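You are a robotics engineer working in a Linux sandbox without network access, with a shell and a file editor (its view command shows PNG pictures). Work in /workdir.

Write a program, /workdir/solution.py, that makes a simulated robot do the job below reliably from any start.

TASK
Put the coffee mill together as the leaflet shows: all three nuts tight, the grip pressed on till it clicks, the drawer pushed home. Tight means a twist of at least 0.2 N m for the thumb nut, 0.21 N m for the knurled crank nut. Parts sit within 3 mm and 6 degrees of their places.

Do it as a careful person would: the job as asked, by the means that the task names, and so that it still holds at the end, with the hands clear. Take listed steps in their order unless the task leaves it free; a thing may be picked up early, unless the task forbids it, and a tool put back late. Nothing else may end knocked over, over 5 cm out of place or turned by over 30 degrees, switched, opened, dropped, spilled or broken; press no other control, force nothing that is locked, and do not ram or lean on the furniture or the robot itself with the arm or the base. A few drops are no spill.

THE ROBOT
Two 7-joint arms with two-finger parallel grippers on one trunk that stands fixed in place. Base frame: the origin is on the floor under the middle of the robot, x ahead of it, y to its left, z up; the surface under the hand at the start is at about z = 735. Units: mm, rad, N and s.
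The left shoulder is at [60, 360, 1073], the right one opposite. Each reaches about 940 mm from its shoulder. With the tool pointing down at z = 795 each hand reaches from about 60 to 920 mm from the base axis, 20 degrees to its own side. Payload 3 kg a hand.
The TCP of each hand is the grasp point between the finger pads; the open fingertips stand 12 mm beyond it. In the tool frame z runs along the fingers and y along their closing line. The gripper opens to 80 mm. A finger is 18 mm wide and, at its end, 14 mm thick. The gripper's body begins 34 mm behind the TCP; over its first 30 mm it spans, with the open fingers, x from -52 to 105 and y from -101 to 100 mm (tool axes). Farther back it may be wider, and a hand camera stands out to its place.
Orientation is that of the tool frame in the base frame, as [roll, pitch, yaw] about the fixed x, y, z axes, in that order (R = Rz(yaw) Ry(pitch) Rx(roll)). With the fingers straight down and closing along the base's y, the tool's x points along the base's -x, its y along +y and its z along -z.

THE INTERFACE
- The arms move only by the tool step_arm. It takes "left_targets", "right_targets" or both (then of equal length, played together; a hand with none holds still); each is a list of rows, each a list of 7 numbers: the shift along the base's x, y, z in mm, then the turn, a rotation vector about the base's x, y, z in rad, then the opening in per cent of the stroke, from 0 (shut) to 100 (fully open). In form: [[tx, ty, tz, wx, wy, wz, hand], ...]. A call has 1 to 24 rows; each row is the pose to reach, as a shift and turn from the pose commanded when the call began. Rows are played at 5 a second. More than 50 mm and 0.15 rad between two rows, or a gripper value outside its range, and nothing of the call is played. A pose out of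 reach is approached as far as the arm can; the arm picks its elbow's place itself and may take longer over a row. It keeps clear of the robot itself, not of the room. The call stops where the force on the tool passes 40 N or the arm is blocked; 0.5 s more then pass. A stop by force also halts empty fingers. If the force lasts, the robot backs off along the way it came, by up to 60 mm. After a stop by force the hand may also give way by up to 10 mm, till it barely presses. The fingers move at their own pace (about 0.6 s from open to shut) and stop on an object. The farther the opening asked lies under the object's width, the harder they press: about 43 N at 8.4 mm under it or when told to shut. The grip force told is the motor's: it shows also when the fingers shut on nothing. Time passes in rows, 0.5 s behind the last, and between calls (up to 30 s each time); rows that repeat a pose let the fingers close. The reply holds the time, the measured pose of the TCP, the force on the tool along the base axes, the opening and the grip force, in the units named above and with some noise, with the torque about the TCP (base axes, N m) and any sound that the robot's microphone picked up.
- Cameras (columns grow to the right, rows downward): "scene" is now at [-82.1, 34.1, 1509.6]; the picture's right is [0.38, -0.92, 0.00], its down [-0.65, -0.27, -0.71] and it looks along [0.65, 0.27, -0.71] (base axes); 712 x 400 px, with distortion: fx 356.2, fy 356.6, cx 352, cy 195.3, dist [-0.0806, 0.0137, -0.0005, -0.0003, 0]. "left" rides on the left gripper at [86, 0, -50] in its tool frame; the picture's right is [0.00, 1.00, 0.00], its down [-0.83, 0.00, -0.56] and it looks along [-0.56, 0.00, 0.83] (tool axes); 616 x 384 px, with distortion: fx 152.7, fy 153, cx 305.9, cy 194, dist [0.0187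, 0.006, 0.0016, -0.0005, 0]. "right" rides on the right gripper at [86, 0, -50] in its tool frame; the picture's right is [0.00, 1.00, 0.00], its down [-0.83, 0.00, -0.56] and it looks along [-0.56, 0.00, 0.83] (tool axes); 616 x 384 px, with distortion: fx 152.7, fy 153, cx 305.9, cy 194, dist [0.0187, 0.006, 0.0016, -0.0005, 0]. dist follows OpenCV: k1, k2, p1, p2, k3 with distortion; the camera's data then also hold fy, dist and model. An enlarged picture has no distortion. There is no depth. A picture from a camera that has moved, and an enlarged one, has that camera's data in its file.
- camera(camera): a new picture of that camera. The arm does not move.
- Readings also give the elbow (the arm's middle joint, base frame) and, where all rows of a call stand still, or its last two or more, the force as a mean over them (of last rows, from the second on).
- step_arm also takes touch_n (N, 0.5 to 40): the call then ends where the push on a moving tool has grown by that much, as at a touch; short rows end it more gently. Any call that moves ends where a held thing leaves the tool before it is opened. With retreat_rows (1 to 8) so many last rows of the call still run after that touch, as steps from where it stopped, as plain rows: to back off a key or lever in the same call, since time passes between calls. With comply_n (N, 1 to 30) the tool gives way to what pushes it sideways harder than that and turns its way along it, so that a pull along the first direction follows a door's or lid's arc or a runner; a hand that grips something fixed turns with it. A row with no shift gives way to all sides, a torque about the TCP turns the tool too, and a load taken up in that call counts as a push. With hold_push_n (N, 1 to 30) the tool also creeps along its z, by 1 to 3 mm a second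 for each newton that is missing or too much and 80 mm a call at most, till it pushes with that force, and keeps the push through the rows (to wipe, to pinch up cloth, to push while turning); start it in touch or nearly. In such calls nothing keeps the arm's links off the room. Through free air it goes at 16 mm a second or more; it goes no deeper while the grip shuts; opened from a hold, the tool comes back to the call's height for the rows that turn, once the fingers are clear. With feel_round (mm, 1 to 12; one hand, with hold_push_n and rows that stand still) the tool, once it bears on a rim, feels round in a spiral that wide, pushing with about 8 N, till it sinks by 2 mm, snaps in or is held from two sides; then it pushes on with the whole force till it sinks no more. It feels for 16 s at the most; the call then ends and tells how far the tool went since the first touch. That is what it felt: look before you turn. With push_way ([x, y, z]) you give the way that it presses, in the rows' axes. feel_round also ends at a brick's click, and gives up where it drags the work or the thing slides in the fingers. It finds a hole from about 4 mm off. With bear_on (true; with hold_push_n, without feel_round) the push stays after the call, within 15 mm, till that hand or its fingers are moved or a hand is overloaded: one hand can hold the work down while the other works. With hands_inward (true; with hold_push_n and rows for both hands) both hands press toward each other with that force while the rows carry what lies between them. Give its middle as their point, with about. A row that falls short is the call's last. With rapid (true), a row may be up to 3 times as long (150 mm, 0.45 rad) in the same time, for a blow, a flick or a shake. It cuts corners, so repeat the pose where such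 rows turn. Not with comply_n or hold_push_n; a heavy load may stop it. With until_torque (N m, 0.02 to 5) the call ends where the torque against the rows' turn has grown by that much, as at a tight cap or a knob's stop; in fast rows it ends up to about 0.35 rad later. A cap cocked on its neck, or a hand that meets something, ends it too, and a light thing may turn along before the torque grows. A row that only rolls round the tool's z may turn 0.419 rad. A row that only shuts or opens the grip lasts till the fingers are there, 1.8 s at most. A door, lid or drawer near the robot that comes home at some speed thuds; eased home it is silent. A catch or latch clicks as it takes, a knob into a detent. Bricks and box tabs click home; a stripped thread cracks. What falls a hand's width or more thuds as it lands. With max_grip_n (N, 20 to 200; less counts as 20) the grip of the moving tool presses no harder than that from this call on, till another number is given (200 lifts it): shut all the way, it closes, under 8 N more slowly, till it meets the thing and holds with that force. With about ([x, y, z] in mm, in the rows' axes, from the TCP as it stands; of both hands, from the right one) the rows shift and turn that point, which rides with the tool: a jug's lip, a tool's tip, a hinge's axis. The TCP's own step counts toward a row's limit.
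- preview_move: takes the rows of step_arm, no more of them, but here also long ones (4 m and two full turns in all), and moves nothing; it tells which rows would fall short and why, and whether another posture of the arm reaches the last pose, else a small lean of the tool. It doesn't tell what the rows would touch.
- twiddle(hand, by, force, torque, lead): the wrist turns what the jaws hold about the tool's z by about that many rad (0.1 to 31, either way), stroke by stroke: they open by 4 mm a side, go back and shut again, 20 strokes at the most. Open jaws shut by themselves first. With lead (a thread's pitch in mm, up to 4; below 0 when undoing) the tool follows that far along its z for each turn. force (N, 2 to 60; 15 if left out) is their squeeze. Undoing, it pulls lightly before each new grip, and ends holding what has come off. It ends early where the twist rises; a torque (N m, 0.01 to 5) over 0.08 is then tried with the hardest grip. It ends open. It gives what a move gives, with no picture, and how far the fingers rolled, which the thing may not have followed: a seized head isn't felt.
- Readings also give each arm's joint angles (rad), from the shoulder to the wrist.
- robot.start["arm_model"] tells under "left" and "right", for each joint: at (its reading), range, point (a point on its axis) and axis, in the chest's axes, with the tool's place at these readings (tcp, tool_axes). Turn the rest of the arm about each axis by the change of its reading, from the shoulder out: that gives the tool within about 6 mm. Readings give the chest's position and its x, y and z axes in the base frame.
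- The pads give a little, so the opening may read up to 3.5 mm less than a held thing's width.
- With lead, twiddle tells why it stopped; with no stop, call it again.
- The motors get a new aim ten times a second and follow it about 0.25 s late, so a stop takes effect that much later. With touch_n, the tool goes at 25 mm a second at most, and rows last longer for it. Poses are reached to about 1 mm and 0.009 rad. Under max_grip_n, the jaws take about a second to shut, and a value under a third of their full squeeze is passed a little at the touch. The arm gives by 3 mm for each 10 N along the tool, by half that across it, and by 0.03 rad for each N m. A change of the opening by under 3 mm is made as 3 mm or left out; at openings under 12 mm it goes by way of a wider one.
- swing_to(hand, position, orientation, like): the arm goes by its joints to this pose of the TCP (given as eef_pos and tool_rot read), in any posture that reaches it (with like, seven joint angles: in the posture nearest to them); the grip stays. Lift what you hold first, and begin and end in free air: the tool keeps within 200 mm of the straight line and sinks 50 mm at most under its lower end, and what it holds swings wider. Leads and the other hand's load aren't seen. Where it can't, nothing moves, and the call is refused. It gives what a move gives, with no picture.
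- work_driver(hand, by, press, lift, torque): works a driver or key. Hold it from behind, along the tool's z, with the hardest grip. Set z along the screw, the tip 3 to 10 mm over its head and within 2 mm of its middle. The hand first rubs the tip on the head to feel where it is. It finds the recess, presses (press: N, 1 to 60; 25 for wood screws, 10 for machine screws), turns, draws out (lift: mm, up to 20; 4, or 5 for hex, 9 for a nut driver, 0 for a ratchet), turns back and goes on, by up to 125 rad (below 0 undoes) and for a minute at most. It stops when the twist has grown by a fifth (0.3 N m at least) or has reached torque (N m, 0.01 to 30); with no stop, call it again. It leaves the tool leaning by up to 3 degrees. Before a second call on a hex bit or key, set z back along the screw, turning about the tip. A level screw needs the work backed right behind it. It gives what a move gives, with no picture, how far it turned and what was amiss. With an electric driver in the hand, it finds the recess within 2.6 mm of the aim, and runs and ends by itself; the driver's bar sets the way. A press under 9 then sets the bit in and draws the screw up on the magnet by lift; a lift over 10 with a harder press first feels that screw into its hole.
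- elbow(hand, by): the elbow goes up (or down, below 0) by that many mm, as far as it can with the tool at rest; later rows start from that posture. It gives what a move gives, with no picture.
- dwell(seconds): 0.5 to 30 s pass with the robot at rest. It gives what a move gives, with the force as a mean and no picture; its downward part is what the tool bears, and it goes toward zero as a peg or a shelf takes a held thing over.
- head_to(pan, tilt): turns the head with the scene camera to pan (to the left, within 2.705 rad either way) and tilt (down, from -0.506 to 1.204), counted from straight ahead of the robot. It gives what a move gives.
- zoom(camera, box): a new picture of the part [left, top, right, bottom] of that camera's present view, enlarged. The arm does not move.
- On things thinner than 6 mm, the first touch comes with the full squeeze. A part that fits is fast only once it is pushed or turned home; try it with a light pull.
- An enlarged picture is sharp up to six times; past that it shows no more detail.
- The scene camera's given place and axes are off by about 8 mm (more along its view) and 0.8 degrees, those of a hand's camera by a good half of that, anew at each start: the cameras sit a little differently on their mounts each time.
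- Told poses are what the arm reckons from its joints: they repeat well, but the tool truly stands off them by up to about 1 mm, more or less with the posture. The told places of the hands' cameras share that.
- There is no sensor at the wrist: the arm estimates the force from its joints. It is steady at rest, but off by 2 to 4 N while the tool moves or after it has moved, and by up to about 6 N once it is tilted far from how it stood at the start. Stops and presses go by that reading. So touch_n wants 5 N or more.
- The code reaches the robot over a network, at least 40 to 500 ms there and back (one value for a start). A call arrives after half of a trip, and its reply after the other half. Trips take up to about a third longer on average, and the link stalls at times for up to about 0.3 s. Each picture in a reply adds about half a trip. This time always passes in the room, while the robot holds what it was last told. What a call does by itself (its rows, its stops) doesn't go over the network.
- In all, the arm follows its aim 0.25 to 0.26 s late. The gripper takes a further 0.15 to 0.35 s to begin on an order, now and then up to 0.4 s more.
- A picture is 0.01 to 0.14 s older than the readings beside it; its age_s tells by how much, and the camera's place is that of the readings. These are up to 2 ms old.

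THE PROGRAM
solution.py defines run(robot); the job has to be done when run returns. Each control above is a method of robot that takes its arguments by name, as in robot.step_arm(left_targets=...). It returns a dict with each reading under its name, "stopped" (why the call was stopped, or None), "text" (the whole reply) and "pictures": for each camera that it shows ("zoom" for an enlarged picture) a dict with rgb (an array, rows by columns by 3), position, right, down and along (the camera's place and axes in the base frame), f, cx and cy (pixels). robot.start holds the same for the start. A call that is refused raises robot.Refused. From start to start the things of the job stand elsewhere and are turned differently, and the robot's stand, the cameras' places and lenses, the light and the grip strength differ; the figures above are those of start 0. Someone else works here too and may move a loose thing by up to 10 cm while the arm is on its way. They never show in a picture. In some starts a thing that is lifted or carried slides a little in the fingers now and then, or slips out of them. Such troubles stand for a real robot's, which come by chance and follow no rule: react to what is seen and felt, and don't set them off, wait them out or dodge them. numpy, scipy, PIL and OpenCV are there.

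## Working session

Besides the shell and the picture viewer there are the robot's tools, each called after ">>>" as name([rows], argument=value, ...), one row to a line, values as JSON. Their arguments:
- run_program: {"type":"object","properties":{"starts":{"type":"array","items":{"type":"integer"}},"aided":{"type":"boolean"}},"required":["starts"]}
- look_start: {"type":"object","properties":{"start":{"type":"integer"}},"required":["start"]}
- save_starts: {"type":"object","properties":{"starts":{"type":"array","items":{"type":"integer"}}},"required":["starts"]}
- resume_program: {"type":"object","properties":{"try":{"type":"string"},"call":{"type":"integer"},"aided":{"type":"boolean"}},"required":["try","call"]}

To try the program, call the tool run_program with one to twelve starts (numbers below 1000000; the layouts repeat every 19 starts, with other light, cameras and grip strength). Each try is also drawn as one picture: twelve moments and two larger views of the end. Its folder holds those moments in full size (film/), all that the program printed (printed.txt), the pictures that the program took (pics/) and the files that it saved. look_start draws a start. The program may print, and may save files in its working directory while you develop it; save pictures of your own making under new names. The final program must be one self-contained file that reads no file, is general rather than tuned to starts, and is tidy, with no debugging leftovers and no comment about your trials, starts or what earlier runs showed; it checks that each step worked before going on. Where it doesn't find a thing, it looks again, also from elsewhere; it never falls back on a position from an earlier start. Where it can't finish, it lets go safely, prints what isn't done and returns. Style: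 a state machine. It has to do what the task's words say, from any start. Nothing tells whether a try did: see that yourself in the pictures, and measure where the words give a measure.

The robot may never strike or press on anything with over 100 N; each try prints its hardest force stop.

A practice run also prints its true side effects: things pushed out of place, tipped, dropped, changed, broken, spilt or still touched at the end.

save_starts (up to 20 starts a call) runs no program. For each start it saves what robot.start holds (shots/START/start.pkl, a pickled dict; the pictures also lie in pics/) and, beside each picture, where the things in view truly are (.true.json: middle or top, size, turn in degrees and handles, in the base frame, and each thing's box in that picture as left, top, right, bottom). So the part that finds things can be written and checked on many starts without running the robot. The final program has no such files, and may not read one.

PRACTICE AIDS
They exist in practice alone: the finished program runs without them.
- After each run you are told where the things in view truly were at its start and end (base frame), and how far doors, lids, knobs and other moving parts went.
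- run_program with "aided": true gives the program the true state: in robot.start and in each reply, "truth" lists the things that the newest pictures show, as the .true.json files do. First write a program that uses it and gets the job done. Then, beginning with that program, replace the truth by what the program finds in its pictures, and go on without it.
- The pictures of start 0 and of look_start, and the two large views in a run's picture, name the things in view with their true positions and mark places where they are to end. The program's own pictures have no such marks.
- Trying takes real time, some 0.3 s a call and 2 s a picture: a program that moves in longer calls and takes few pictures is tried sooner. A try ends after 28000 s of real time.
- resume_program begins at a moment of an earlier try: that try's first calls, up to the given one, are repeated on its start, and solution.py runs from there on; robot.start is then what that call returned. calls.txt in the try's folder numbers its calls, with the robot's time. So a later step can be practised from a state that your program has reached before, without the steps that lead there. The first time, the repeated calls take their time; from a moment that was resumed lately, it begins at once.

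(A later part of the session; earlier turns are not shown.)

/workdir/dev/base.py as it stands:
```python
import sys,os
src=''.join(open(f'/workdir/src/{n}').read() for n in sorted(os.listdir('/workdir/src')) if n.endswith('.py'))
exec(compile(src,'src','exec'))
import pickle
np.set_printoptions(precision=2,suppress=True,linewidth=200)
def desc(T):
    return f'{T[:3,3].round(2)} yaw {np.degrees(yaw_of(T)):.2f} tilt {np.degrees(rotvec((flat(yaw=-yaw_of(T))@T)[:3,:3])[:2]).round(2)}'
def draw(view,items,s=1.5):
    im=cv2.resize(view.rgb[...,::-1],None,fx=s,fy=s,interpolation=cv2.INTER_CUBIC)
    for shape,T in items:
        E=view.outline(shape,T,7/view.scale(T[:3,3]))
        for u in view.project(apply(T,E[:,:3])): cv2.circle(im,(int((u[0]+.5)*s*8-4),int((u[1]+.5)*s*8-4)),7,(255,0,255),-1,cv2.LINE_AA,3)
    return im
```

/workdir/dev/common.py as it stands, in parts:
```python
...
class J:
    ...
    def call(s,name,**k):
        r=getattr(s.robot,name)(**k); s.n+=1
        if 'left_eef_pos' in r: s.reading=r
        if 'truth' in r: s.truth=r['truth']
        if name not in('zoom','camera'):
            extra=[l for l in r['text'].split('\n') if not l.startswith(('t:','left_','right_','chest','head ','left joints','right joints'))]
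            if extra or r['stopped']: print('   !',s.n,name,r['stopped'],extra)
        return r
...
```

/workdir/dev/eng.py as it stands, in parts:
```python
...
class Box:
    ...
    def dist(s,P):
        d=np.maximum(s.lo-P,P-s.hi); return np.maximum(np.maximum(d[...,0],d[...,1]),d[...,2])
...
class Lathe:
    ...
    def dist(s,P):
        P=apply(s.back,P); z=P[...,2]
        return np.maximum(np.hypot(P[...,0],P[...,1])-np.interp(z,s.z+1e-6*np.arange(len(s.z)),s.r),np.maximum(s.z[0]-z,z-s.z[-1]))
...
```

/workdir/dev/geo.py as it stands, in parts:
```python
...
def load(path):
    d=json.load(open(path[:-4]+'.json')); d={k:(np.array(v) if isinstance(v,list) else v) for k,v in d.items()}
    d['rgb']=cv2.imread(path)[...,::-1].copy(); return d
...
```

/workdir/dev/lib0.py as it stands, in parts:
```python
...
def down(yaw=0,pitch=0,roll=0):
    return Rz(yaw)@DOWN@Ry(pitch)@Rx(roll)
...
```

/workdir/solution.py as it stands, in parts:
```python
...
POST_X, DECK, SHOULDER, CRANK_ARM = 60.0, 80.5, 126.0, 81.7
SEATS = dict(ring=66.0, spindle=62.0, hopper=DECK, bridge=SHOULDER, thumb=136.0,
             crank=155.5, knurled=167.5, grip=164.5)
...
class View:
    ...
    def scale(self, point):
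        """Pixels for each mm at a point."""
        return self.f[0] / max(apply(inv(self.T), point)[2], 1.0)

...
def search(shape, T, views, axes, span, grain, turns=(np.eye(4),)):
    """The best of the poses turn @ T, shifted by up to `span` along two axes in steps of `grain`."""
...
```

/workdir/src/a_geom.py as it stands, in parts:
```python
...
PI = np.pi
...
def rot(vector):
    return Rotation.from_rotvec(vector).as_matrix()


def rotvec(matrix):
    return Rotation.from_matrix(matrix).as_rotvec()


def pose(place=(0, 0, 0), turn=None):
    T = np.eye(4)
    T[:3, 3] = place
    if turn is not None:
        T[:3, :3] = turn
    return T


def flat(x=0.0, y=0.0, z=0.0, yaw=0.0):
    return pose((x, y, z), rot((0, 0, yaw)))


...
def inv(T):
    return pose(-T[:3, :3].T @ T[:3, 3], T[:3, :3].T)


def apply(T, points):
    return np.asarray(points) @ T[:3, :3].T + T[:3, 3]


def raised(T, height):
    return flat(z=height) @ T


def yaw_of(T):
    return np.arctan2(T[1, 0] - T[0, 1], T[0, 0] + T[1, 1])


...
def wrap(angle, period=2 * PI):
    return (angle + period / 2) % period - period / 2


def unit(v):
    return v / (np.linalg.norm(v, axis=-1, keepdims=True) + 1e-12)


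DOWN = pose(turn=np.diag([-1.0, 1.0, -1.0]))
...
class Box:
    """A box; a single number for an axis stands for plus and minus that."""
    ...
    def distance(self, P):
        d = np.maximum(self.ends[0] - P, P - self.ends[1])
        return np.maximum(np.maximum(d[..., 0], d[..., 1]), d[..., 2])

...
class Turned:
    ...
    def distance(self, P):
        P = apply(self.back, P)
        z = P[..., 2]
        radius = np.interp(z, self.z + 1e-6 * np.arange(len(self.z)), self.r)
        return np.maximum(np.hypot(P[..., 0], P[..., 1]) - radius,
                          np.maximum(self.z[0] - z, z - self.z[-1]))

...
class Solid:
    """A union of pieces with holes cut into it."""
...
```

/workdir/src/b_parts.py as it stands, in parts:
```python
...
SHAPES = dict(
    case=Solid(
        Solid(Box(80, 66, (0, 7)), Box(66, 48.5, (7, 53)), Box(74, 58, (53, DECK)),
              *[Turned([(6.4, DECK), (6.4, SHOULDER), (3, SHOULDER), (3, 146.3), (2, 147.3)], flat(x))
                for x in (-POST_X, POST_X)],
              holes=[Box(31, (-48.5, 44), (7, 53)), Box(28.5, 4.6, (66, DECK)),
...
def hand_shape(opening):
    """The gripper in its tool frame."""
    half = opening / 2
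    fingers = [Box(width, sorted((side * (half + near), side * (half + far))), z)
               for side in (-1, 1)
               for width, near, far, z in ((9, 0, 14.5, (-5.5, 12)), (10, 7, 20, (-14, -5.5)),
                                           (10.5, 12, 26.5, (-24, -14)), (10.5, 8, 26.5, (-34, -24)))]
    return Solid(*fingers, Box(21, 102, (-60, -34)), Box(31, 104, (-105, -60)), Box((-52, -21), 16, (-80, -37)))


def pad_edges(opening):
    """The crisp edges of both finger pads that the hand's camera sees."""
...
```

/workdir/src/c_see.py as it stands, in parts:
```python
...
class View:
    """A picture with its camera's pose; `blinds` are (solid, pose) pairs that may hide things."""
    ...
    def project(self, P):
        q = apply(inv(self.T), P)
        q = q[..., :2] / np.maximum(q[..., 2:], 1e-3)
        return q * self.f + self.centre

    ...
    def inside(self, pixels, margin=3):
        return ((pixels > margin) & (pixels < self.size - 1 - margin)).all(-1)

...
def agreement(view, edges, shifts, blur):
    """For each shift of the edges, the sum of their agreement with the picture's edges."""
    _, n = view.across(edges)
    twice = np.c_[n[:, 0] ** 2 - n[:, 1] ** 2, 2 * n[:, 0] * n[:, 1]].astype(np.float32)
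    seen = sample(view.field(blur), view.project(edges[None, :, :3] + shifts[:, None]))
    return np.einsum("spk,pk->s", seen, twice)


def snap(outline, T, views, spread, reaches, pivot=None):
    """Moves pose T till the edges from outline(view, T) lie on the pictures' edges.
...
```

View /tmp/m.png

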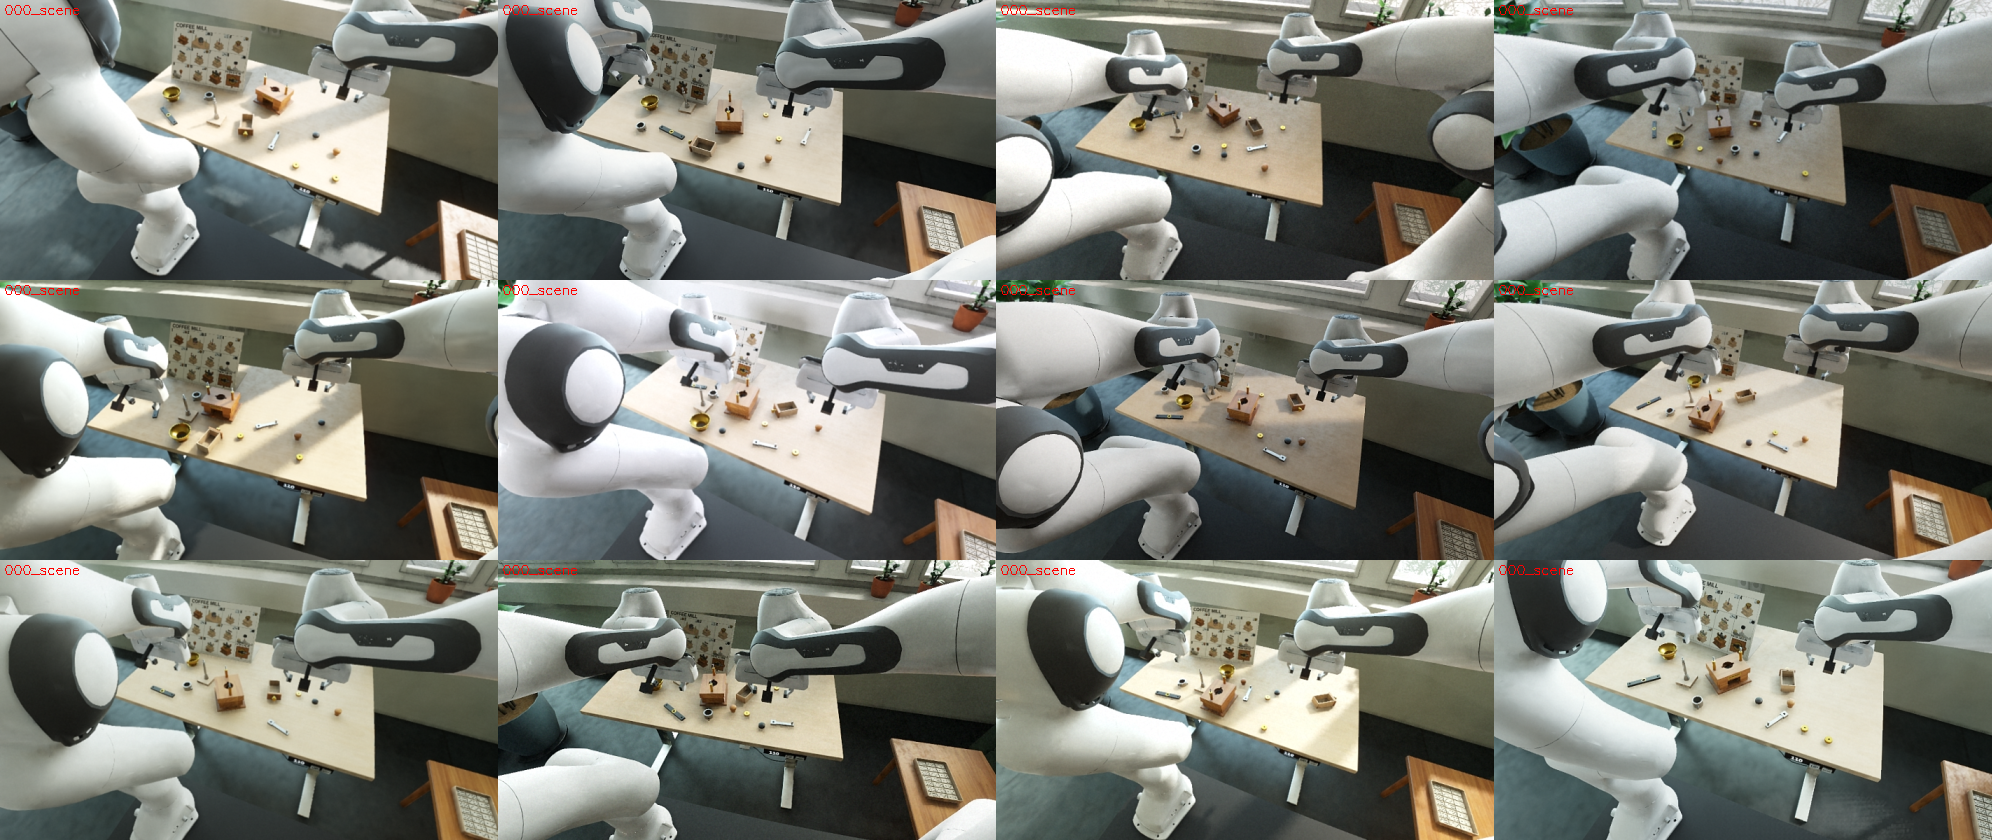

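```bash
cd /workdir && cat > src/d_arm.py <<'E'


# ---------------------------------------------------------------- the arms

UPPER_ARM, FOREARM, WRIST_BACK, WRIST_ASIDE = 326.6, 392.8, 207.0, 88.0
TWIST_MIDDLE, TWIST_RANGE = -0.785, 2.86


class Trouble(Exception):
    """A step did not go as meant."""


def square_to(v, axis):
    return v - (v @ axis) * axis


class Arm:
    def __init__(self, job, side):
        self.job, self.side = job, side
        self.sign = 1 if side == "left" else -1
        start = job.robot.start
        self.lens = View(start["pictures"][side])
        self.shoulder = start["chest position"] + np.array(start["arm_model"][side]["point"][0]) @ start["chest axes"]
        self.mount = inv(self.T) @ self.lens.T
        self.opening = self.width
        self.load = None

    def read(self, name):
        return self.job.reading[f"{self.side}_{name}"]

    @property
    def T(self):
        return pose(self.read("eef_pos"), Rotation.from_euler("xyz", self.read("tool_rot")).as_matrix())

    @property
    def width(self):
        return self.read("grip_width")

    @property
    def force(self):
        return np.array(self.read("wrist_force"))

    def posture(self, T):
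        """Elbow, wrist, spare reach, forearm roll and wrist twist (from mid-range) with the elbow up."""
        z, knuckle = T[:3, 2], apply(T, (0, 0, -WRIST_BACK))
        level = unit((knuckle - self.shoulder) * (1, 1, 0))
        hinge = np.cross((0, 0, 1), level)
        out = ahead = unit(np.cross(z, hinge))
        for _ in range(5):
            wrist = knuckle - WRIST_ASIDE * out
            far = np.linalg.norm(wrist - self.shoulder)
            hinge = unit(np.cross((0, 0, 1), wrist - self.shoulder))
            rise = np.arccos(np.clip((UPPER_ARM ** 2 + far ** 2 - FOREARM ** 2) / (2 * UPPER_ARM * far), -1, 1))
            elbow = self.shoulder + rot(-rise * hinge) @ (wrist - self.shoulder) * UPPER_ARM / far
            found = unit(square_to(rot(0.212 * hinge) @ (wrist - elbow), z))
            out = unit(out + found * np.sign(found @ ahead))
        roll = np.arccos(np.clip(np.cross(out, z) @ hinge, -1, 1))
        twist = wrap(self.sign * np.arctan2(-out @ T[:3, 1], -out @ T[:3, 0]) - TWIST_MIDDLE)
        return elbow, wrist, UPPER_ARM + FOREARM - far, roll, twist

    def bearing(self, T):
        return np.arctan2(T[1, 3] - self.shoulder[1], T[0, 3] - self.shoulder[0])

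    def between(self, A, B, pace=45.0, swing=0.14):
        """Poses from A to B that turn the way the wrist can go."""
        yaws = [yaw_of(T @ DOWN) for T in (A, B)]
        leans = [rotvec((flat(yaw=-yaw) @ T @ DOWN)[:3, :3]) for yaw, T in zip(yaws, (A, B))]
        turn = wrap(yaws[1] - yaws[0])
        if abs(turn) > 0.2:
            wanted = self.sign * (self.posture(B)[4] - self.posture(A)[4]) + wrap(self.bearing(B) - self.bearing(A))
            turn += 2 * PI * round((wanted - turn) / (2 * PI))
        angle = abs(turn) + np.linalg.norm(leans[1] - leans[0])
        n = max(1, int(np.ceil(max(np.linalg.norm(B[:3, 3] - A[:3, 3]) / pace, angle / swing))))
        return [flat(*(A[:3, 3] + s * (B[:3, 3] - A[:3, 3])), yaws[0] + s * turn)
                @ pose(turn=rot(leans[0] + s * (leans[1] - leans[0]))) @ DOWN for s in np.arange(1, n + 1) / n]

    def rows(self, poses, origin):
        return [[float(v) for v in (*(T[:3, 3] - origin[:3, 3]), *rotvec(T[:3, :3] @ origin[:3, :3].T),
                                    np.clip(self.opening / 0.8, 0, 100))] for T in poses]

    def play(self, poses, **options):
        """Runs through the poses; returns why it stopped early, or None."""
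        origin = self.T
        for k in range(0, len(poses), 20):
            part = poses[k:k + 20]
            stop = self.job.call("step_arm", **{f"{self.side}_targets": self.rows(part, origin)}, **options)["stopped"]
            if stop:
                return stop
            origin = part[-1]
        return None

    def go(self, *goals, pace=45.0, swing=0.14, rest=0, **options):
        poses = [self.T]
        for goal in goals:
            poses += self.between(poses[-1], goal, pace, swing)
        return self.play(poses[1:] + poses[-1:] * rest, **options)

    def off(self, goal):
        """How far the tool is from a pose, with a degree counted as two mm."""
        error = inv(goal) @ self.T
        return max(np.linalg.norm(error[:3, 3]), 115 * np.linalg.norm(rotvec(error[:3, :3])))

    def move(self, *goals, within=3.0, **options):
        """A move through free air that has to arrive."""
        stop = self.go(*goals, **options)
        for _ in range(3):
            if stop or not within < self.off(goals[-1]) < 15:
                break
            stop = self.go(goals[-1])
        if stop or self.off(goals[-1]) > max(within, 3):
            raise Trouble(f"the {self.side} arm did not arrive ({stop or 'it fell short'})")

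    def jaws(self, opening, **options):
        self.opening = opening
        self.play([self.T], **options)

    def zoom(self, middle, size):
        """An enlarged picture round a pixel; `size` is its share of the whole view."""
        half = self.lens.size / 2 * np.clip(size, 1 / 6, 0.99)
        middle = np.clip(middle, half + 0.01, self.lens.size - half - 0.01)
        shot = self.job.call("zoom", camera=self.side, box=[float(v) for v in (*(middle - half), *(middle + half))])
        return View(shot["pictures"]["zoom"], self.T @ self.mount, [(hand_shape(self.width), self.T)])

    def picture(self, point, radius):
        """An enlarged picture of what lies within a radius of a point."""
        q = apply(inv(self.T @ self.mount), point)
        ray = q[:2] / q[2]
        k1, k2 = self.lens.dist[:2]
        middle = ray * (1 + k1 * (ray @ ray) + k2 * (ray @ ray) ** 2) * self.lens.f + self.lens.centre
        return self.zoom(middle, self.lens.f[1] * radius * np.hypot(1, ray[1]) / q[2] / (self.lens.size[1] / 2))

    def calibrate(self):
        """Finds where the camera truly sits, from the look of the open finger pads."""
        views = [self.picture(apply(self.T, (0, side * (self.width / 2 + 5), 0)), 19) for side in (-1, 1)]
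        pads = pad_edges(self.width - 0.15)
        for view in views:
            view.T = self.mount

        def outline(view, T):
            return pads[view.inside(view.project(apply(T, pads[:, :3])))]

        steps = np.arange(-9, 9.1, 0.75)
        shifts = np.stack(np.meshgrid(steps, steps, steps), -1).reshape(-1, 3)
        scores = sum(agreement(view, outline(view, np.eye(4))[::3], shifts, 6) for view in views)
        T, share = snap(outline, pose(shifts[scores.argmax()]), views, [3] * 3 + [0.008] * 3, (10, 7, 5, 3, 2.5, 2.5))
        self.mount = inv(T) @ self.mount
        return share
E
cat > src/e_plan.py <<'E'


# ---------------------------------------------------------------- room for the hand

def to_segment(P, a, b):
    along = np.clip((P - a) @ (b - a) / ((b - a) @ (b - a)), 0, 1)
    return np.linalg.norm(P - a - along[:, None] * (b - a), axis=1)


def gaps(arm, T, opening, cloud, table, load=None):
    """The least distance from each piece of the hand, the arm and its load to the points and the table."""
    elbow, wrist = arm.posture(T)[:2]
    pieces = hand_shape(opening).pieces
    local = apply(inv(T), cloud)
    near = local[(abs(local - (25, 0, -75)) < (115, 135, 120)).all(1)]
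    found = [piece.distance(near).min(initial=50) for piece in pieces]
    found += [T[2, 3] - table + min((piece.ends * T[2, :3]).min(0).sum() for piece in pieces)]
    high = cloud[cloud[:, 2] > min(wrist[2], T[2, 3] + 100) - 90]
    for a, b in ((apply(T, (0, 0, -170)), apply(T, (0, 0, -230))), (apply(T, (0, 0, -WRIST_BACK)), wrist), (wrist, elbow)):
        found.append(to_segment(high, a, b).min(initial=200) - 62)
    if load is not None:
        found.append(Box(*SHAPES[load.kind].ends.T).distance(apply(inv(load.held), local)).min(initial=50))
    return np.array(found)


def strain(arm, T):
    """How awkward a pose is for the arm; infinite when it is out of reach."""
    _, _, spare, roll, twist = arm.posture(T)
    if spare < 14 or abs(twist) > TWIST_RANGE - 0.15 - 0.25 * roll or roll > 1.25 or spare > 490:
        return np.inf
    return (max(0, 50 - spare) / 30) ** 2 + (twist / 2.6) ** 4 + (roll / 0.9) ** 2


def trouble_at(arm, T, opening, cloud, table, least, rises=(0, 45, 100)):
    """The cost of coming down to a pose: strain and tight places."""
    cost = max(strain(arm, raised(T, rise)) for rise in (0, rises[-1]))
    if np.isfinite(cost):
        room = np.min([gaps(arm, raised(T, rise), opening, cloud, table) for rise in rises], 0)
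        if np.delete(room, -4).min() < least or room[-4] < 0.5:
            return np.inf
        cost += (np.maximum(0, 1 - room / 14) ** 2).sum() * 3
    return cost


def route(arm, goal, cloud, table):
    """Waypoints to a pose: up, across at the lowest height that is clear, and down."""
    start = arm.T
    for height in np.arange(max(start[2, 3], goal[2, 3]), table + 420, 20):
        A, B = raised(start, height - start[2, 3]), raised(goal, height - goal[2, 3])
        room = [gaps(arm, T, max(arm.opening, arm.width), cloud, table, arm.load).min()
                for T in [A] + arm.between(A, B, 20, 0.15)]
        if min(room) >= min(22, max(6, min(room[0], room[-1]) - 1)):
            return [A, B, goal]
    raise Trouble("no clear way for the arm")
E
python3 - <<'E'
s=open('/workdir/src/b_parts.py').read()
s=s.replace("Box(31, 104, (-105, -60)), Box((-52, -21), 16, (-80, -37)))","Box(31, 104, (-105, -60)), Box((-52, -21), 16, (-80, -37)),\n                 Box((69, 106), 15, (-80, -37)), Box((21, 90), 12, (-105, -60)), Box((-50, 100), 50, (-160, -100)))")
open('/workdir/src/b_parts.py','w').write(s)
E
cat > /tmp/t.py <<'E'
exec(open('/workdir/dev/base.py').read())
class R: pass
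class J: pass
for n in (0,5,17):
    r=R(); r.start=pickle.load(open(f'/workdir/shots/{n}/start.pkl','rb')); j=J(); j.robot=r; j.reading=r.start
    for s in ('left','right'):
        a=Arm(j,s); e,w,sp,roll,tw=a.posture(a.T); print(a.shoulder,e,a.read('elbow'),sp,roll,tw+TWIST_MIDDLE,a.read('joint angles'), desc(a.mount))
E
python3 /tmp/t.py
```

```text
[  60.   359.9 1072.9] [  29.24  347.29 1397.8 ] [29.9, 345.0, 1398.2] 358.5241354852865 0.00046990058522131903 -0.3898119666282457 [-0.408, -0.356, 0.019, 2.573, 0.009, 0.927, -0.396] [ 85.7    0.34 -50.6 ] yaw 90.03 tilt [-34.21  -0.08]
[  60.  -360.1 1072.9] [ 104.75 -309.22 1392.39] [103.0, -308.0, 1391.9] 238.65323844939155 0.00045348332539400506 0.8507015173708538 [0.733, -0.047, 0.115, 2.155, 0.005, 1.033, 0.846] [ 86.2   -0.31 -50.8 ] yaw 90.04 tilt [-34.28  -0.15]
[  60.   359.9 1073. ] [ -26.7   315.21 1384.69] [-26.0, 313.0, 1384.9] 423.66795838707054 0.0006609831897074677 -0.47587805341703227 [-0.492, -0.56, 0.016, 2.78, 0.01, 0.922, -0.483] [ 86.7   -0.49 -50.9 ] yaw 89.97 tilt [-34.26   0.01]
[  60.  -360.1 1073. ] [ 177.14 -274.31 1365.55] [180.0, -277.9, 1366.0] 159.57748530997583 0.0003669786860018869 0.6318649439809408 [0.55, 0.206, 0.089, 1.833, -0.021, 1.103, 0.646] [ 86.6    0.21 -50.8 ] yaw 89.96 tilt [-34.3    0.02]
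[  59.9  360.  1073.1] [ 106.54  306.22 1391.85] [106.1, 306.1, 1391.9] 235.54625413673023 0.002962691414213025 0.8615450576078373 [0.812, -0.035, 0.045, 2.143, -0.002, 1.035, 0.862] [ 87.1   -0.51 -50.48] yaw 90.02 tilt [-34.22   0.02]
[  59.9 -360.  1073.1] [ -98.85 -325.21 1356.39] [-98.8, -326.9, 1356.0] 417.75285963364354 0.0006325750309454435 -0.21339310603192352 [-0.209, -0.775, -0.007, 2.761, -0.005, 1.157, -0.211] [ 86.3   -0.09 -50.7 ] yaw 89.99 tilt [-34.15  -0.01]
```

```bash
cd /workdir && cat > src/g_job.py <<'E'


# ---------------------------------------------------------------- the job

def hold(x=0.0, y=0.0, z=0.0, yaw=0.0, lean=(0, 0, 0)):
    """A pose of the hand in a part's frame; the camera looks along `yaw`."""
    return flat(x, y, z, yaw) @ pose(turn=rot(lean)) @ DOWN


ROUND = np.arange(24) * PI / 12
WIDTHS = dict(ring=42, spindle=12, hopper=2.5, bridge=21.6, thumb=26.4, crank=22, knurled=29.2, grip=31.6, drawer=56.6)
GRASPS = dict(
    ring=[hold(z=29, yaw=a) for a in ROUND],
    spindle=[hold(z=90, yaw=a) for a in ROUND],
    hopper=[flat(yaw=a) @ hold(y=side * 43, z=43.5, lean=(-side * 0.47, 0, 0)) @ pose(turn=rot((0, -0.3, 0)))
            for a in ROUND for side in (-1, 1)],
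    bridge=[flat(yaw=a) @ hold(x=37, z=14) for a in (0, PI)],
    thumb=[hold(z=16, yaw=a) for a in ROUND],
    crank=[hold(z=14.5, yaw=a) for a in (0, PI)],
    knurled=[hold(z=16, yaw=a) for a in ROUND],
    grip=[hold(z=26, yaw=a) for a in ROUND],
    drawer=[hold(y=12, z=30, yaw=side * PI / 2, lean=(0, side * 0.45, 0)) @ np.eye(4) for side in (-1, 1)])
TURNS = dict(ring=(0, PI), spindle=ROUND[::6], bridge=(0, PI), crank=(0,), drawer=(0,))
RISES = dict(ring=19, spindle=44, hopper=105, bridge=59, thumb=16, crank=29, knurled=17, grip=23)
ON_TABLE = (5, 5, 0.5, 0.003, 0.003, 0.1)
IN_HAND = (3, 0.3, 3, 0.02, 0.1, 0.02)
XY = np.eye(3)[:2]


class Lost(Trouble):
    """A thing is not where it was thought to be."""


class Thing:
    def __init__(self, kind, T):
        self.kind, self.T = kind, T
        self.held = None
        self.done = False

    @property
    def shape(self):
        return SHAPES[self.kind]


class Job:
    def __init__(self, robot):
        self.robot, self.reading = robot, robot.start
        self.arms = [Arm(self, "left"), Arm(self, "right")]
        self.things = {}

    def call(self, name, **arguments):
        reply = getattr(self.robot, name)(**arguments)
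        if "left_eef_pos" in reply:
            self.reading = reply
        return reply

    def cloud(self, *without):
        return np.vstack([apply(thing.T, thing.shape.skin) for thing in self.things.values()
                          if thing not in without and thing.held is None])

    def travel(self, arm, goal, **options):
        arm.move(*route(arm, goal, self.cloud(), self.table), **options)

    def view(self, arm, thing, T):
        ends = thing.shape.ends
        return arm.picture(apply(T, ends.mean(0)), np.linalg.norm(ends[1] - ends[0]) * 0.4 + 8)

    def locate(self, arm, thing, span=5):
        view = self.view(arm, thing, thing.T)
        T, score = search(thing.shape, thing.T, [view], XY, span, 1)
        T, share = refine(thing.shape, T, [view], ON_TABLE)
        if share < 0.45:
            raise Lost(f"the {thing.kind} is not in its place")
        thing.T = T

    def seats(self, name):
        kind = self.things[name].kind
        x = dict(thumb1=-POST_X, thumb2=POST_X, grip=CRANK_ARM).get(name, 0)
        seat = flat(0, -48.5, 7) if kind == "drawer" else flat(x, 0, SEATS[kind])
        return [self.things["case"].T @ seat @ flat(yaw=turn) for turn in TURNS.get(kind, ROUND)]

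    def plan(self, arm, name):
        thing = self.things[name]
        cloud, opening = self.cloud(thing), WIDTHS[thing.kind] + 15
        known, best = {}, (np.inf, None, None)
        for grasp in GRASPS[thing.kind]:
            first = trouble_at(arm, thing.T @ grasp, opening, cloud, self.table, 3)
            for seat in self.seats(name) if first < best[0] else ():
                T = seat @ grasp
                if thing.kind == "drawer":
                    T = seat @ flat(y=-45) @ grasp
                key = (np.round(T, 2) + 0.0).tobytes()
                if key not in known:
                    known[key] = trouble_at(arm, T, opening - 7, cloud, self.table, 0.5)
                if first + known[key] < best[0]:
                    best = (first + known[key], grasp, seat)
        return best

    def pick(self, arm, thing, grasp):
        width = WIDTHS[thing.kind]
        arm.opening = width + 15
        clear = thing.shape.ends[1, 2] + 18 - grasp[2, 3]
        self.travel(arm, raised(thing.T @ grasp, clear + 50))
        self.locate(arm, thing)
        arm.move(raised(thing.T @ grasp, clear))
        self.locate(arm, thing)
        if arm.go(thing.T @ grasp, pace=5, touch_n=9):
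            arm.go(raised(arm.T, 40))
            raise Trouble(f"the hand met something on its way to the {thing.kind}")
        arm.move(thing.T @ grasp, within=0.5)
        arm.jaws(0)
        if not width - 4 < arm.width < width + 2.5 + 3 * (thing.kind == "hopper"):
            raise Trouble(f"the {thing.kind} is not between the fingers")
        thing.held, arm.load = inv(arm.T) @ thing.T, thing
        self.check_load(arm)
        arm.move(raised(arm.T, 30), pace=10)
        self.check_load(arm)

    def check_load(self, arm, spread=IN_HAND):
        thing = arm.load
        T = arm.T @ thing.held
        view = self.view(arm, thing, T)
        T, share = refine(thing.shape, T, [view], spread, pivot=arm.T)
        thing.held, thing.T = inv(arm.T) @ T, T

    def release(self, arm, wider=9):
        thing = arm.load
        thing.T = arm.T @ thing.held
        arm.jaws(arm.width + wider)
        thing.held = arm.load = None
E
cat > dev/common.py <<'E'


import pickle, os, time
np.set_printoptions(precision=2,suppress=True,linewidth=200)
def desc(T):
    return f'{T[:3,3].round(2)} yaw {np.degrees(yaw_of(T)):.2f} tilt {np.degrees(rotvec((flat(yaw=-yaw_of(T))@T)[:3,:3])[:2]).round(2)}'
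NAMES=dict(case='coffee mill case',ring='ring burr',spindle='burr spindle',hopper='brass mill hopper',bridge='bearing bridge',crank='mill crank',drawer='wooden mill drawer',thumb='thumb nut',knurled='knurled crank nut',grip='crank grip',block='spindle block')
class D: n=0; job=None; truth=None; pics=True; fits=[]
def overlay(view,items,name,s=1.0):
    im=cv2.resize(view.rgb[...,::-1],None,fx=s,fy=s,interpolation=cv2.INTER_CUBIC)
    for shape,T in items:
        E=view.outline(shape,T,7/view.scale(T[:3,3]))
        for u in view.project(apply(T,E[:,:3])): cv2.circle(im,(int((u[0]+.5)*s*8-4),int((u[1]+.5)*s*8-4)),6,(255,0,255),-1,cv2.LINE_AA,3)
    cv2.imwrite(f'o{D.n:03d}_{name}.jpg',im,[1,92])
_refine=refine
def refine(shape,T,views,spread,pivot=None,**k):
    T2,q=_refine(shape,T,views,spread,pivot,**k)
    kind=next((k for k,s in SHAPES.items() if s is shape),'x')
    print(f'   [{D.n}] fit {kind} {desc(T2)} share {q:.2f} | moved {desc(inv(T)@T2)}')
    if D.pics: overlay(views[-1],[(shape,T2)],kind)
    v=views[-1]; pickle.dump((kind,v.rgb,v.f,v.centre,v.T,T2,D.job.reading),open(f'f{D.n:03d}_{kind}.pkl','wb'))
    return T2,q
_call=Job.call
def call(s,name,**k):
    D.n+=1; D.job=s
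    r=_call(s,name,**k)
    if r.get('truth'): D.truth=r['truth']
    if name not in('zoom','camera'):
        extra=[l for l in r['text'].split('\n') if not l.startswith(('t:','left_','right_','chest','head ','left joints','right joints','stops so far'))]
        if extra or r['stopped']: print('   !',D.n,name,extra or r['stopped'])
    return r
Job.call=call
def show(a,tag=''):
    print(f'[{D.n}]',tag,'t',a.job.reading['t'],desc(a.T@DOWN),'F',a.force,'M',a.read('wrist_torque'),'w',a.width,a.read('grip_force'))
def true(kind): return [(t['centre'],t['yaw'],t['tilt']) for t in D.truth if t['name']==NAMES[kind]]
def from_truth(things):
    out={}
    for kind,name in NAMES.items():
        for i,t in enumerate([t for t in things if t['name']==name]):
            T=flat(*t['centre'][:2],t['foot_top_z'][0]-.5+8*(kind=='spindle'),np.radians(t['yaw']))@flat(-39.7*(kind=='crank'),-31.3*(kind=='drawer'))
            out[kind+(str(i+1) if kind=='thumb' else '')]=Thing(kind,T)
    return out
def all_truth(n):
    import json
    best={}
    for c in('scene','left','right'):
        ts=json.load(open(f'/workdir/shots/{n%19}/pics/000_{c}.true.json'))['things']
        for t in ts: best[(t['name'],tuple(t['centre']))]=t
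    return list(best.values())
def scene(j,P,rad,name):
    v=j.scene_lens; P=np.array(P,float); uv=v.project(P); h=max(30,rad*v.scale(P))
    uv=np.clip(uv,[h*1.78+1,h+1],[711-h*1.78,399-h])
    r=j.call('zoom',camera='scene',box=[float(x) for x in(uv[0]-h*1.78,uv[1]-h,uv[0]+h*1.78,uv[1]+h)])
    cv2.imwrite(f'o{D.n:03d}_{name}.jpg',r['pictures']['zoom']['rgb'][...,::-1])
def checkpoint(j,tag):
    r=j.robot; j.robot=None
    rd=j.reading; j.reading={k:v for k,v in rd.items() if k!='pictures'}
    st=dict(j.__dict__); arms=[{k:v for k,v in a.__dict__.items() if k not in('job','lens')} for a in j.arms]
    things={k:dict(t.__dict__) for k,t in j.things.items()}
    names={id(t):k for k,t in j.things.items()}
    for a in arms: a['load']=names.get(id(a['load']))
    rest={k:v for k,v in st.items() if k not in('arms','things','robot','reading','scene_lens')}
    rest={k:(('arm',v.side) if isinstance(v,Arm) else ('thing',names[id(v)]) if isinstance(v,Thing) else v) for k,v in rest.items()}
    pickle.dump((D.n,arms,things,rest),open(f'ck{D.n:03d}.pkl','wb')); j.robot=r; j.reading=rd
    print(f'=== checkpoint {D.n} {tag}')
def restore(robot,path,start):
    st=pickle.load(open(f'/workdir/shots/{start}/start.pkl','rb'))
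    now=dict(robot.start); robot.start.update({k:st[k] for k in('pictures','arm_model')})
    j=Job(robot); j.scene_lens=View(st['pictures']['scene']); D.job=j
    D.n,arms,things,rest=pickle.load(open('/workdir/runs/'+path,'rb'))
    for k,d in things.items(): j.things[k]=Thing(d['kind'],d['T']); j.things[k].__dict__.update(d)
    for a,d in zip(j.arms,arms): a.__dict__.update(d); a.load=j.things.get(d['load'])
    for k,v in rest.items():
        if isinstance(v,tuple) and len(v)==2 and isinstance(v[0],str) and v[0] in('arm','thing'): v=j.things[v[1]] if v[0]=='thing' else j.arms[v[1]=='right']
        setattr(j,k,v)
    return j
E
cat > mk.sh <<'E'
#!/bin/bash
cd /workdir; cat src/*.py dev/common.py $1 > solution.py; python3 -m py_compile solution.py
E
cat > dev/base.py <<'E'
import sys,os
src=''.join(open(f'/workdir/src/{n}').read() for n in sorted(os.listdir('/workdir/src')) if n.endswith('.py'))
exec(compile(src,'src','exec'))
_r=refine
exec(compile(open('/workdir/dev/common.py').read(),'common','exec'))
refine=_r
def draw(view,items,s=1.5,gap=7):
    im=cv2.resize(view.rgb[...,::-1],None,fx=s,fy=s,interpolation=cv2.INTER_CUBIC)
    for shape,T in items:
        E=view.outline(shape,T,gap/view.scale(T[:3,3]))
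        for u in view.project(apply(T,E[:,:3])): cv2.circle(im,(int((u[0]+.5)*s*8-4),int((u[1]+.5)*s*8-4)),7,(255,0,255),-1,cv2.LINE_AA,3)
    return im
class Fake: pass
def fake_job(n):
    r=Fake(); r.start=pickle.load(open(f'/workdir/shots/{n}/start.pkl','rb')); j=Job(r); j.things=from_truth(all_truth(n)); j.table=734.5
    return j
def loadfit(p):
    kind,rgb,f,c,cam,T,rd=pickle.load(open(p,'rb'))
    v=View(dict(rgb=rgb,f=f[0],fy=f[1],cx=c[0],cy=c[1]),cam)
    hs=[(pose(rd[s+'_eef_pos'],Rotation.from_euler('xyz',rd[s+'_tool_rot']).as_matrix()),rd[s+'_grip_width']) for s in('left','right')]
    H,w=min(hs,key=lambda h:np.linalg.norm(h[0][:3,3]-cam[:3,3])); v.blinds=[(hand_shape(w),H)]; v.hand=H; v.w=w
    return kind,v,T
E
cat > /tmp/t.py <<'E'
exec(open('/workdir/dev/base.py').read())
order='ring spindle hopper bridge thumb1 thumb2 crank knurled grip drawer'.split()
for n in range(19):
    j=fake_job(n); t=time.time(); out=[]
    if len(j.things)<12: print(n,'missing',set(order+['case','block'])-set(j.things)); continue
    for name in order:
        ps=[j.plan(a,name) for a in j.arms]
        out.append(name[:3]+':'+'/'.join('-' if np.isinf(p[0]) else f'{p[0]:.0f}' for p in ps))
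        j.things[name].T=j.seats(name)[0]
    print(n,desc(j.things['case'].T)[:32],' '.join(out),round(time.time()-t,1))
E
python3 /tmp/t.py
```

```text
0 [547.  468.  734.5] yaw 179.00 t rin:-/- spi:0/- hop:2/- bri:6/- thu:4/- thu:4/- cra:4/- knu:3/- gri:0/- dra:-/- 2.1
1 missing {'block'}
2 [626.  311.  734.5] yaw -163.00  rin:4/- spi:0/- hop:2/- bri:6/- thu:4/- thu:4/- cra:3/- knu:3/- gri:0/- dra:-/- 2.3
3 [768.  334.  734.5] yaw -124.00  rin:4/- spi:0/- hop:2/- bri:6/- thu:4/- thu:5/- cra:3/- knu:3/- gri:0/- dra:-/- 2.3
4 missing {'block'}
5 [685.  387.  734.5] yaw -92.00 t rin:6/- spi:0/- hop:2/- bri:6/- thu:4/- thu:4/- cra:3/- knu:-/- gri:0/- dra:-/- 2.2
6 [614.  419.  734.5] yaw -174.00  rin:5/- spi:0/- hop:2/- bri:6/- thu:4/- thu:4/- cra:3/- knu:3/- gri:0/- dra:-/- 2.0
7 missing {'block'}
8 missing {'block'}
9 [587.  388.  734.5] yaw 32.00 ti rin:4/- spi:0/- hop:2/- bri:6/- thu:4/- thu:-/- cra:3/- knu:3/- gri:0/- dra:-/- 1.8
10 missing {'block'}
11 [524.  401.  734.5] yaw 176.00 t rin:4/- spi:0/- hop:2/- bri:6/- thu:4/- thu:4/- cra:-/- knu:3/- gri:0/- dra:-/- 2.0
12 [642.  372.  734.5] yaw -39.00 t rin:4/- spi:0/- hop:2/- bri:6/- thu:4/- thu:4/- cra:3/- knu:3/- gri:0/- dra:-/- 2.4
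13 missing {'block'}
14 [615.  409.  734.5] yaw -2.00 ti rin:4/- spi:0/- hop:2/- bri:6/- thu:-/- thu:4/- cra:-/- knu:3/- gri:0/- dra:-/- 2.0
15 [668.  395.  734.5] yaw -177.00  rin:-/- spi:0/- hop:2/- bri:7/- thu:4/- thu:4/- cra:3/- knu:-/- gri:0/- dra:-/- 1.9
16 [675.  484.  734.5] yaw -88.00 t rin:4/- spi:0/- hop:2/- bri:-/- thu:4/- thu:4/- cra:3/- knu:-/- gri:0/- dra:-/- 1.9
17 missing {'block'}
18 [756.  196.  734.5] yaw -25.00 t rin:4/- spi:0/- hop:3/- bri:6/- thu:4/- thu:5/- cra:3/- knu:3/- gri:-/- dra:-/- 2.2
```

```bash
cd /workdir && python3 - <<'E'
s=open('dev/common.py').read()
s=s.replace("    return out\ndef all_truth","    out['block']=Thing('block',raised(out['spindle'].T,-14))\n    return out\ndef all_truth")
open('dev/common.py','w').write(s)
E
cat > dev/e4.py <<'E'
START=2
def put(j,a,name,grasp,seat,look=True):
    th=j.things[name]; case=j.things['case']
    rel=inv(case.T)@seat
    rise=RISES[th.kind]
    j.travel(a,raised(case.T@rel@inv(th.held),rise+2),within=.6); show(a,'over')
    j.check_load(a)
    v=a.picture(apply(case.T,(0,0,85)),55); v.blinds+=[(t.shape,t.T) for t in j.things.values() if t is not case]
    case.T,q=refine(case.shape,case.T,[v],(1,1,.3,.002,.002,.01))
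    goal=case.T@rel@inv(th.held)
    a.move(raised(goal,rise),within=.3); show(a,'aligned'); print(desc(goal@DOWN))
    return goal
def run(robot):
    j=Job(robot); j.scene_lens=View(robot.start['pictures']['scene']); a,b=j.arms
    j.things=from_truth(all_truth(START)); j.table=734.5
    for k,t in j.things.items(): print(k,desc(t.T))
    a.move(flat(430,300,1020,0)@DOWN); print('cal',a.calibrate(),desc(a.mount))
    b.move(flat(430,-60,1060,1.57)@DOWN@pose(turn=rot((0,-.7,0))))
    v=b.picture(apply(a.T,(0,0,-100)),190); overlay(v,[(hand_shape(80),a.T)],'hand',2)
    b.move(flat(380,-400,1100)@DOWN)
    case=j.things['case']
    for yaw in(-.8,.6):
        j.travel(a,flat(*case.T[:2,3],940,yaw)@DOWN); j.locate(a,case)
    checkpoint(j,'start')
    for name in('ring','spindle'):
        th=j.things[name]
        cost,grasp,seat=j.plan(a,name); print(name,cost,desc(grasp@DOWN),desc(seat))
        j.pick(a,th,grasp); show(a,'picked'); print('held',desc(inv(th.held)@DOWN))
        goal=put(j,a,name,grasp,seat)
        checkpoint(j,name+' over')
        a.go(raised(goal,-2),pace=3,touch_n=7); show(a,'down'); print('left',(a.T-goal)[:3,3])
        j.check_load(a); scene(j,case.T[:3,3]+(0,0,120),90,'s')
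        j.release(a); a.move(raised(a.T,60),pace=15); show(a,'clear')
        v=j.view(a,th,th.T); v.blinds+=[(t.shape,t.T) for t in j.things.values() if t is not th]
        th.T,q=refine(th.shape,th.T,[v],(1,1,1,.03,.03,.05)); print('in case',desc(inv(case.T)@th.T),true(th.kind),true('case'))
        checkpoint(j,name+' done')
E
./mk.sh dev/e4.py
```

```text
(no output)
```

>>> run_program(starts=[2], aided=true)

```text
start 2: the program crashed; ended at 21 s after 12 calls; force stops 0; side effects: none; picture: runs/007_start2/film.png
truly, at the start (base frame, mm): coffee mill case middle [626.0, 311.0, 808.0], turned -163.0 degrees; ring burr middle [459.0, 700.0, 748.0], turned 71.0 degrees; burr spindle middle [654.0, 555.0, 804.0], turned -89.0 degrees; brass mill hopper middle [611.0, 743.0, 757.0], turned 163.0 degrees; bearing bridge middle [479.0, 548.0, 740.0], turned 78.0 degrees; mill crank middle [637.0, -55.0, 748.0], turned -12.0 degrees; wooden mill drawer middle [436.0, 376.0, 754.0], turned 177.0 degrees; thumb nut middle [584.0, 64.0, 742.0], turned 51.0 degrees; thumb nut middle [718.0, 156.0, 742.0], turned -121.0 degrees; knurled crank nut middle [396.0, 183.0, 745.0], turned 21.0 degrees; crank grip middle [458.0, 85.0, 752.0], turned -107.0 degrees; table up button middle [345.0, -10.0, 692.0], slid to -0.0 (shut 0.0, open 2.0); table down button middle [345.0, -53.0, 692.0], slid to -0.0 (shut 0.0, open 2.0); spindle block middle [654.0, 555.0, 742.0], turned -89.0 degrees
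truly, at the end (base frame, mm): coffee mill case middle [626.0, 311.0, 808.0], turned -163.0 degrees; ring burr middle [459.0, 700.0, 748.0], turned 71.0 degrees; burr spindle middle [654.0, 555.0, 804.0], turned -89.0 degrees; brass mill hopper middle [611.0, 743.0, 757.0], turned 163.0 degrees; bearing bridge middle [479.0, 548.0, 740.0], turned 78.0 degrees; mill crank middle [637.0, -55.0, 748.0], turned -12.0 degrees; wooden mill drawer middle [436.0, 376.0, 754.0], turned 177.0 degrees; thumb nut middle [584.0, 64.0, 742.0], turned 51.0 degrees; thumb nut middle [718.0, 156.0, 742.0], turned -121.0 degrees; knurled crank nut middle [396.0, 183.0, 745.0], turned 21.0 degrees; crank grip middle [458.0, 85.0, 752.0], turned -107.0 degrees; spindle block middle [654.0, 555.0, 742.0], turned -89.0 degrees; coffee mill leaflet middle [826.0, 669.0, 868.0], turned -97.0 degrees; sit-stand table top middle [696.0, 395.0, 688.0], slid to -0.0 (shut 0.0, open 400.0)
truly, parts that move: table up button slides from 0 (shut) to 2 (open) mm: -0 at the start, -0 to -0 on the way, -0 at the end; table down button slides from 0 (shut) to 2 (open) mm: -0 at the start, -0 to -0 on the way, -0 at the end; sit-stand table top slides from 0 (shut) to 400 (open) mm: -0 at the start, -0 to -0 on the way, -0 at the end
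case [626.  311.  734.5] yaw -163.00 tilt [0. 0.]
ring [459.  700.  734.5] yaw 71.00 tilt [0. 0.]
spindle [654.  555.  748.5] yaw -89.00 tilt [0. 0.]
hopper [611.  743.  734.5] yaw 163.00 tilt [0. 0.]
bridge [479.  548.  734.5] yaw 78.00 tilt [0. 0.]
crank [598.17 -46.75 734.5 ] yaw -12.00 tilt [0. 0.]
drawer [437.64 407.26 734.5 ] yaw 177.00 tilt [0. 0.]
thumb1 [584.   64.  734.5] yaw 51.00 tilt [0. 0.]
thumb2 [718.  156.  734.5] yaw -121.00 tilt [0. 0.]
knurled [396.  183.  734.5] yaw 21.00 tilt [0. 0.]
grip [458.   85.  734.5] yaw -107.00 tilt [0. 0.]
block [654.  555.  734.5] yaw -89.00 tilt [0. 0.]
cal 0.9722222222222222 [ 89.23   2.14 -53.3 ] yaw 89.62 tilt [-34.17  -0.32]
   [8] fit case [626.1  311.48 734.25] yaw -163.42 tilt [0.06 0.01] share 0.91 | moved [ 0.06  0.52 -0.25] yaw -0.42 tilt [0.06 0.01]
   [10] fit case [625.8  310.61 734.37] yaw -163.35 tilt [ 0.07 -0.1 ] share 0.93 | moved [ 0.24 -0.2   0.12] yaw 0.07 tilt [ 0.01 -0.11]
=== checkpoint 10 start
ring 4.378277623369663 [ 0.  0. 29.] yaw -45.00 tilt [0. 0.] [625.89 310.72 800.37] yaw 16.65 tilt [-0.07  0.1 ]
   [12] fit ring [454.  695.  734.5] yaw 71.00 tilt [0. 0.] share 0.00 | moved [0. 0. 0.] yaw 0.00 tilt [0. 0.]
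Traceback (most recent call last):
  File "solution.py", line 835, in run
    j.pick(a,th,grasp); show(a,'picked'); print('held',desc(inv(th.held)@DOWN))
    ~~~~~~^^^^^^^^^^^^
  File "solution.py", line 704, in pick
    self.locate(arm, thing)
    ~~~~~~~~~~~^^^^^^^^^^^^
  File "solution.py", line 673, in locate
    raise Lost(f"the {thing.kind} is not in its place")
<run_path>.Lost: the ring is not in its place
```

```bash
cd /workdir && python3 - <<'E'
s=open('src/d_arm.py').read()
s=s.replace("[(hand_shape(self.width), self.T)])","[(Solid(*hand_shape(self.width).pieces[:9]), self.T)])")
open('src/d_arm.py','w').write(s)
s=open('dev/base.py').read()
s=s.replace("v.blinds=[(hand_shape(w),H)]","v.blinds=[(Solid(*hand_shape(w).pieces[:9]),H)]")
open('dev/base.py','w').write(s)
E
./mk.sh dev/e4.py; ls runs/007_start2
```

```text
calls.txt
ck010.pkl
f008_case.pkl
f010_case.pkl
f012_ring.pkl
film
film.png
o005_hand.jpg
o008_case.jpg
o010_case.jpg
o012_ring.jpg
pics
printed.txt
solution.py
```

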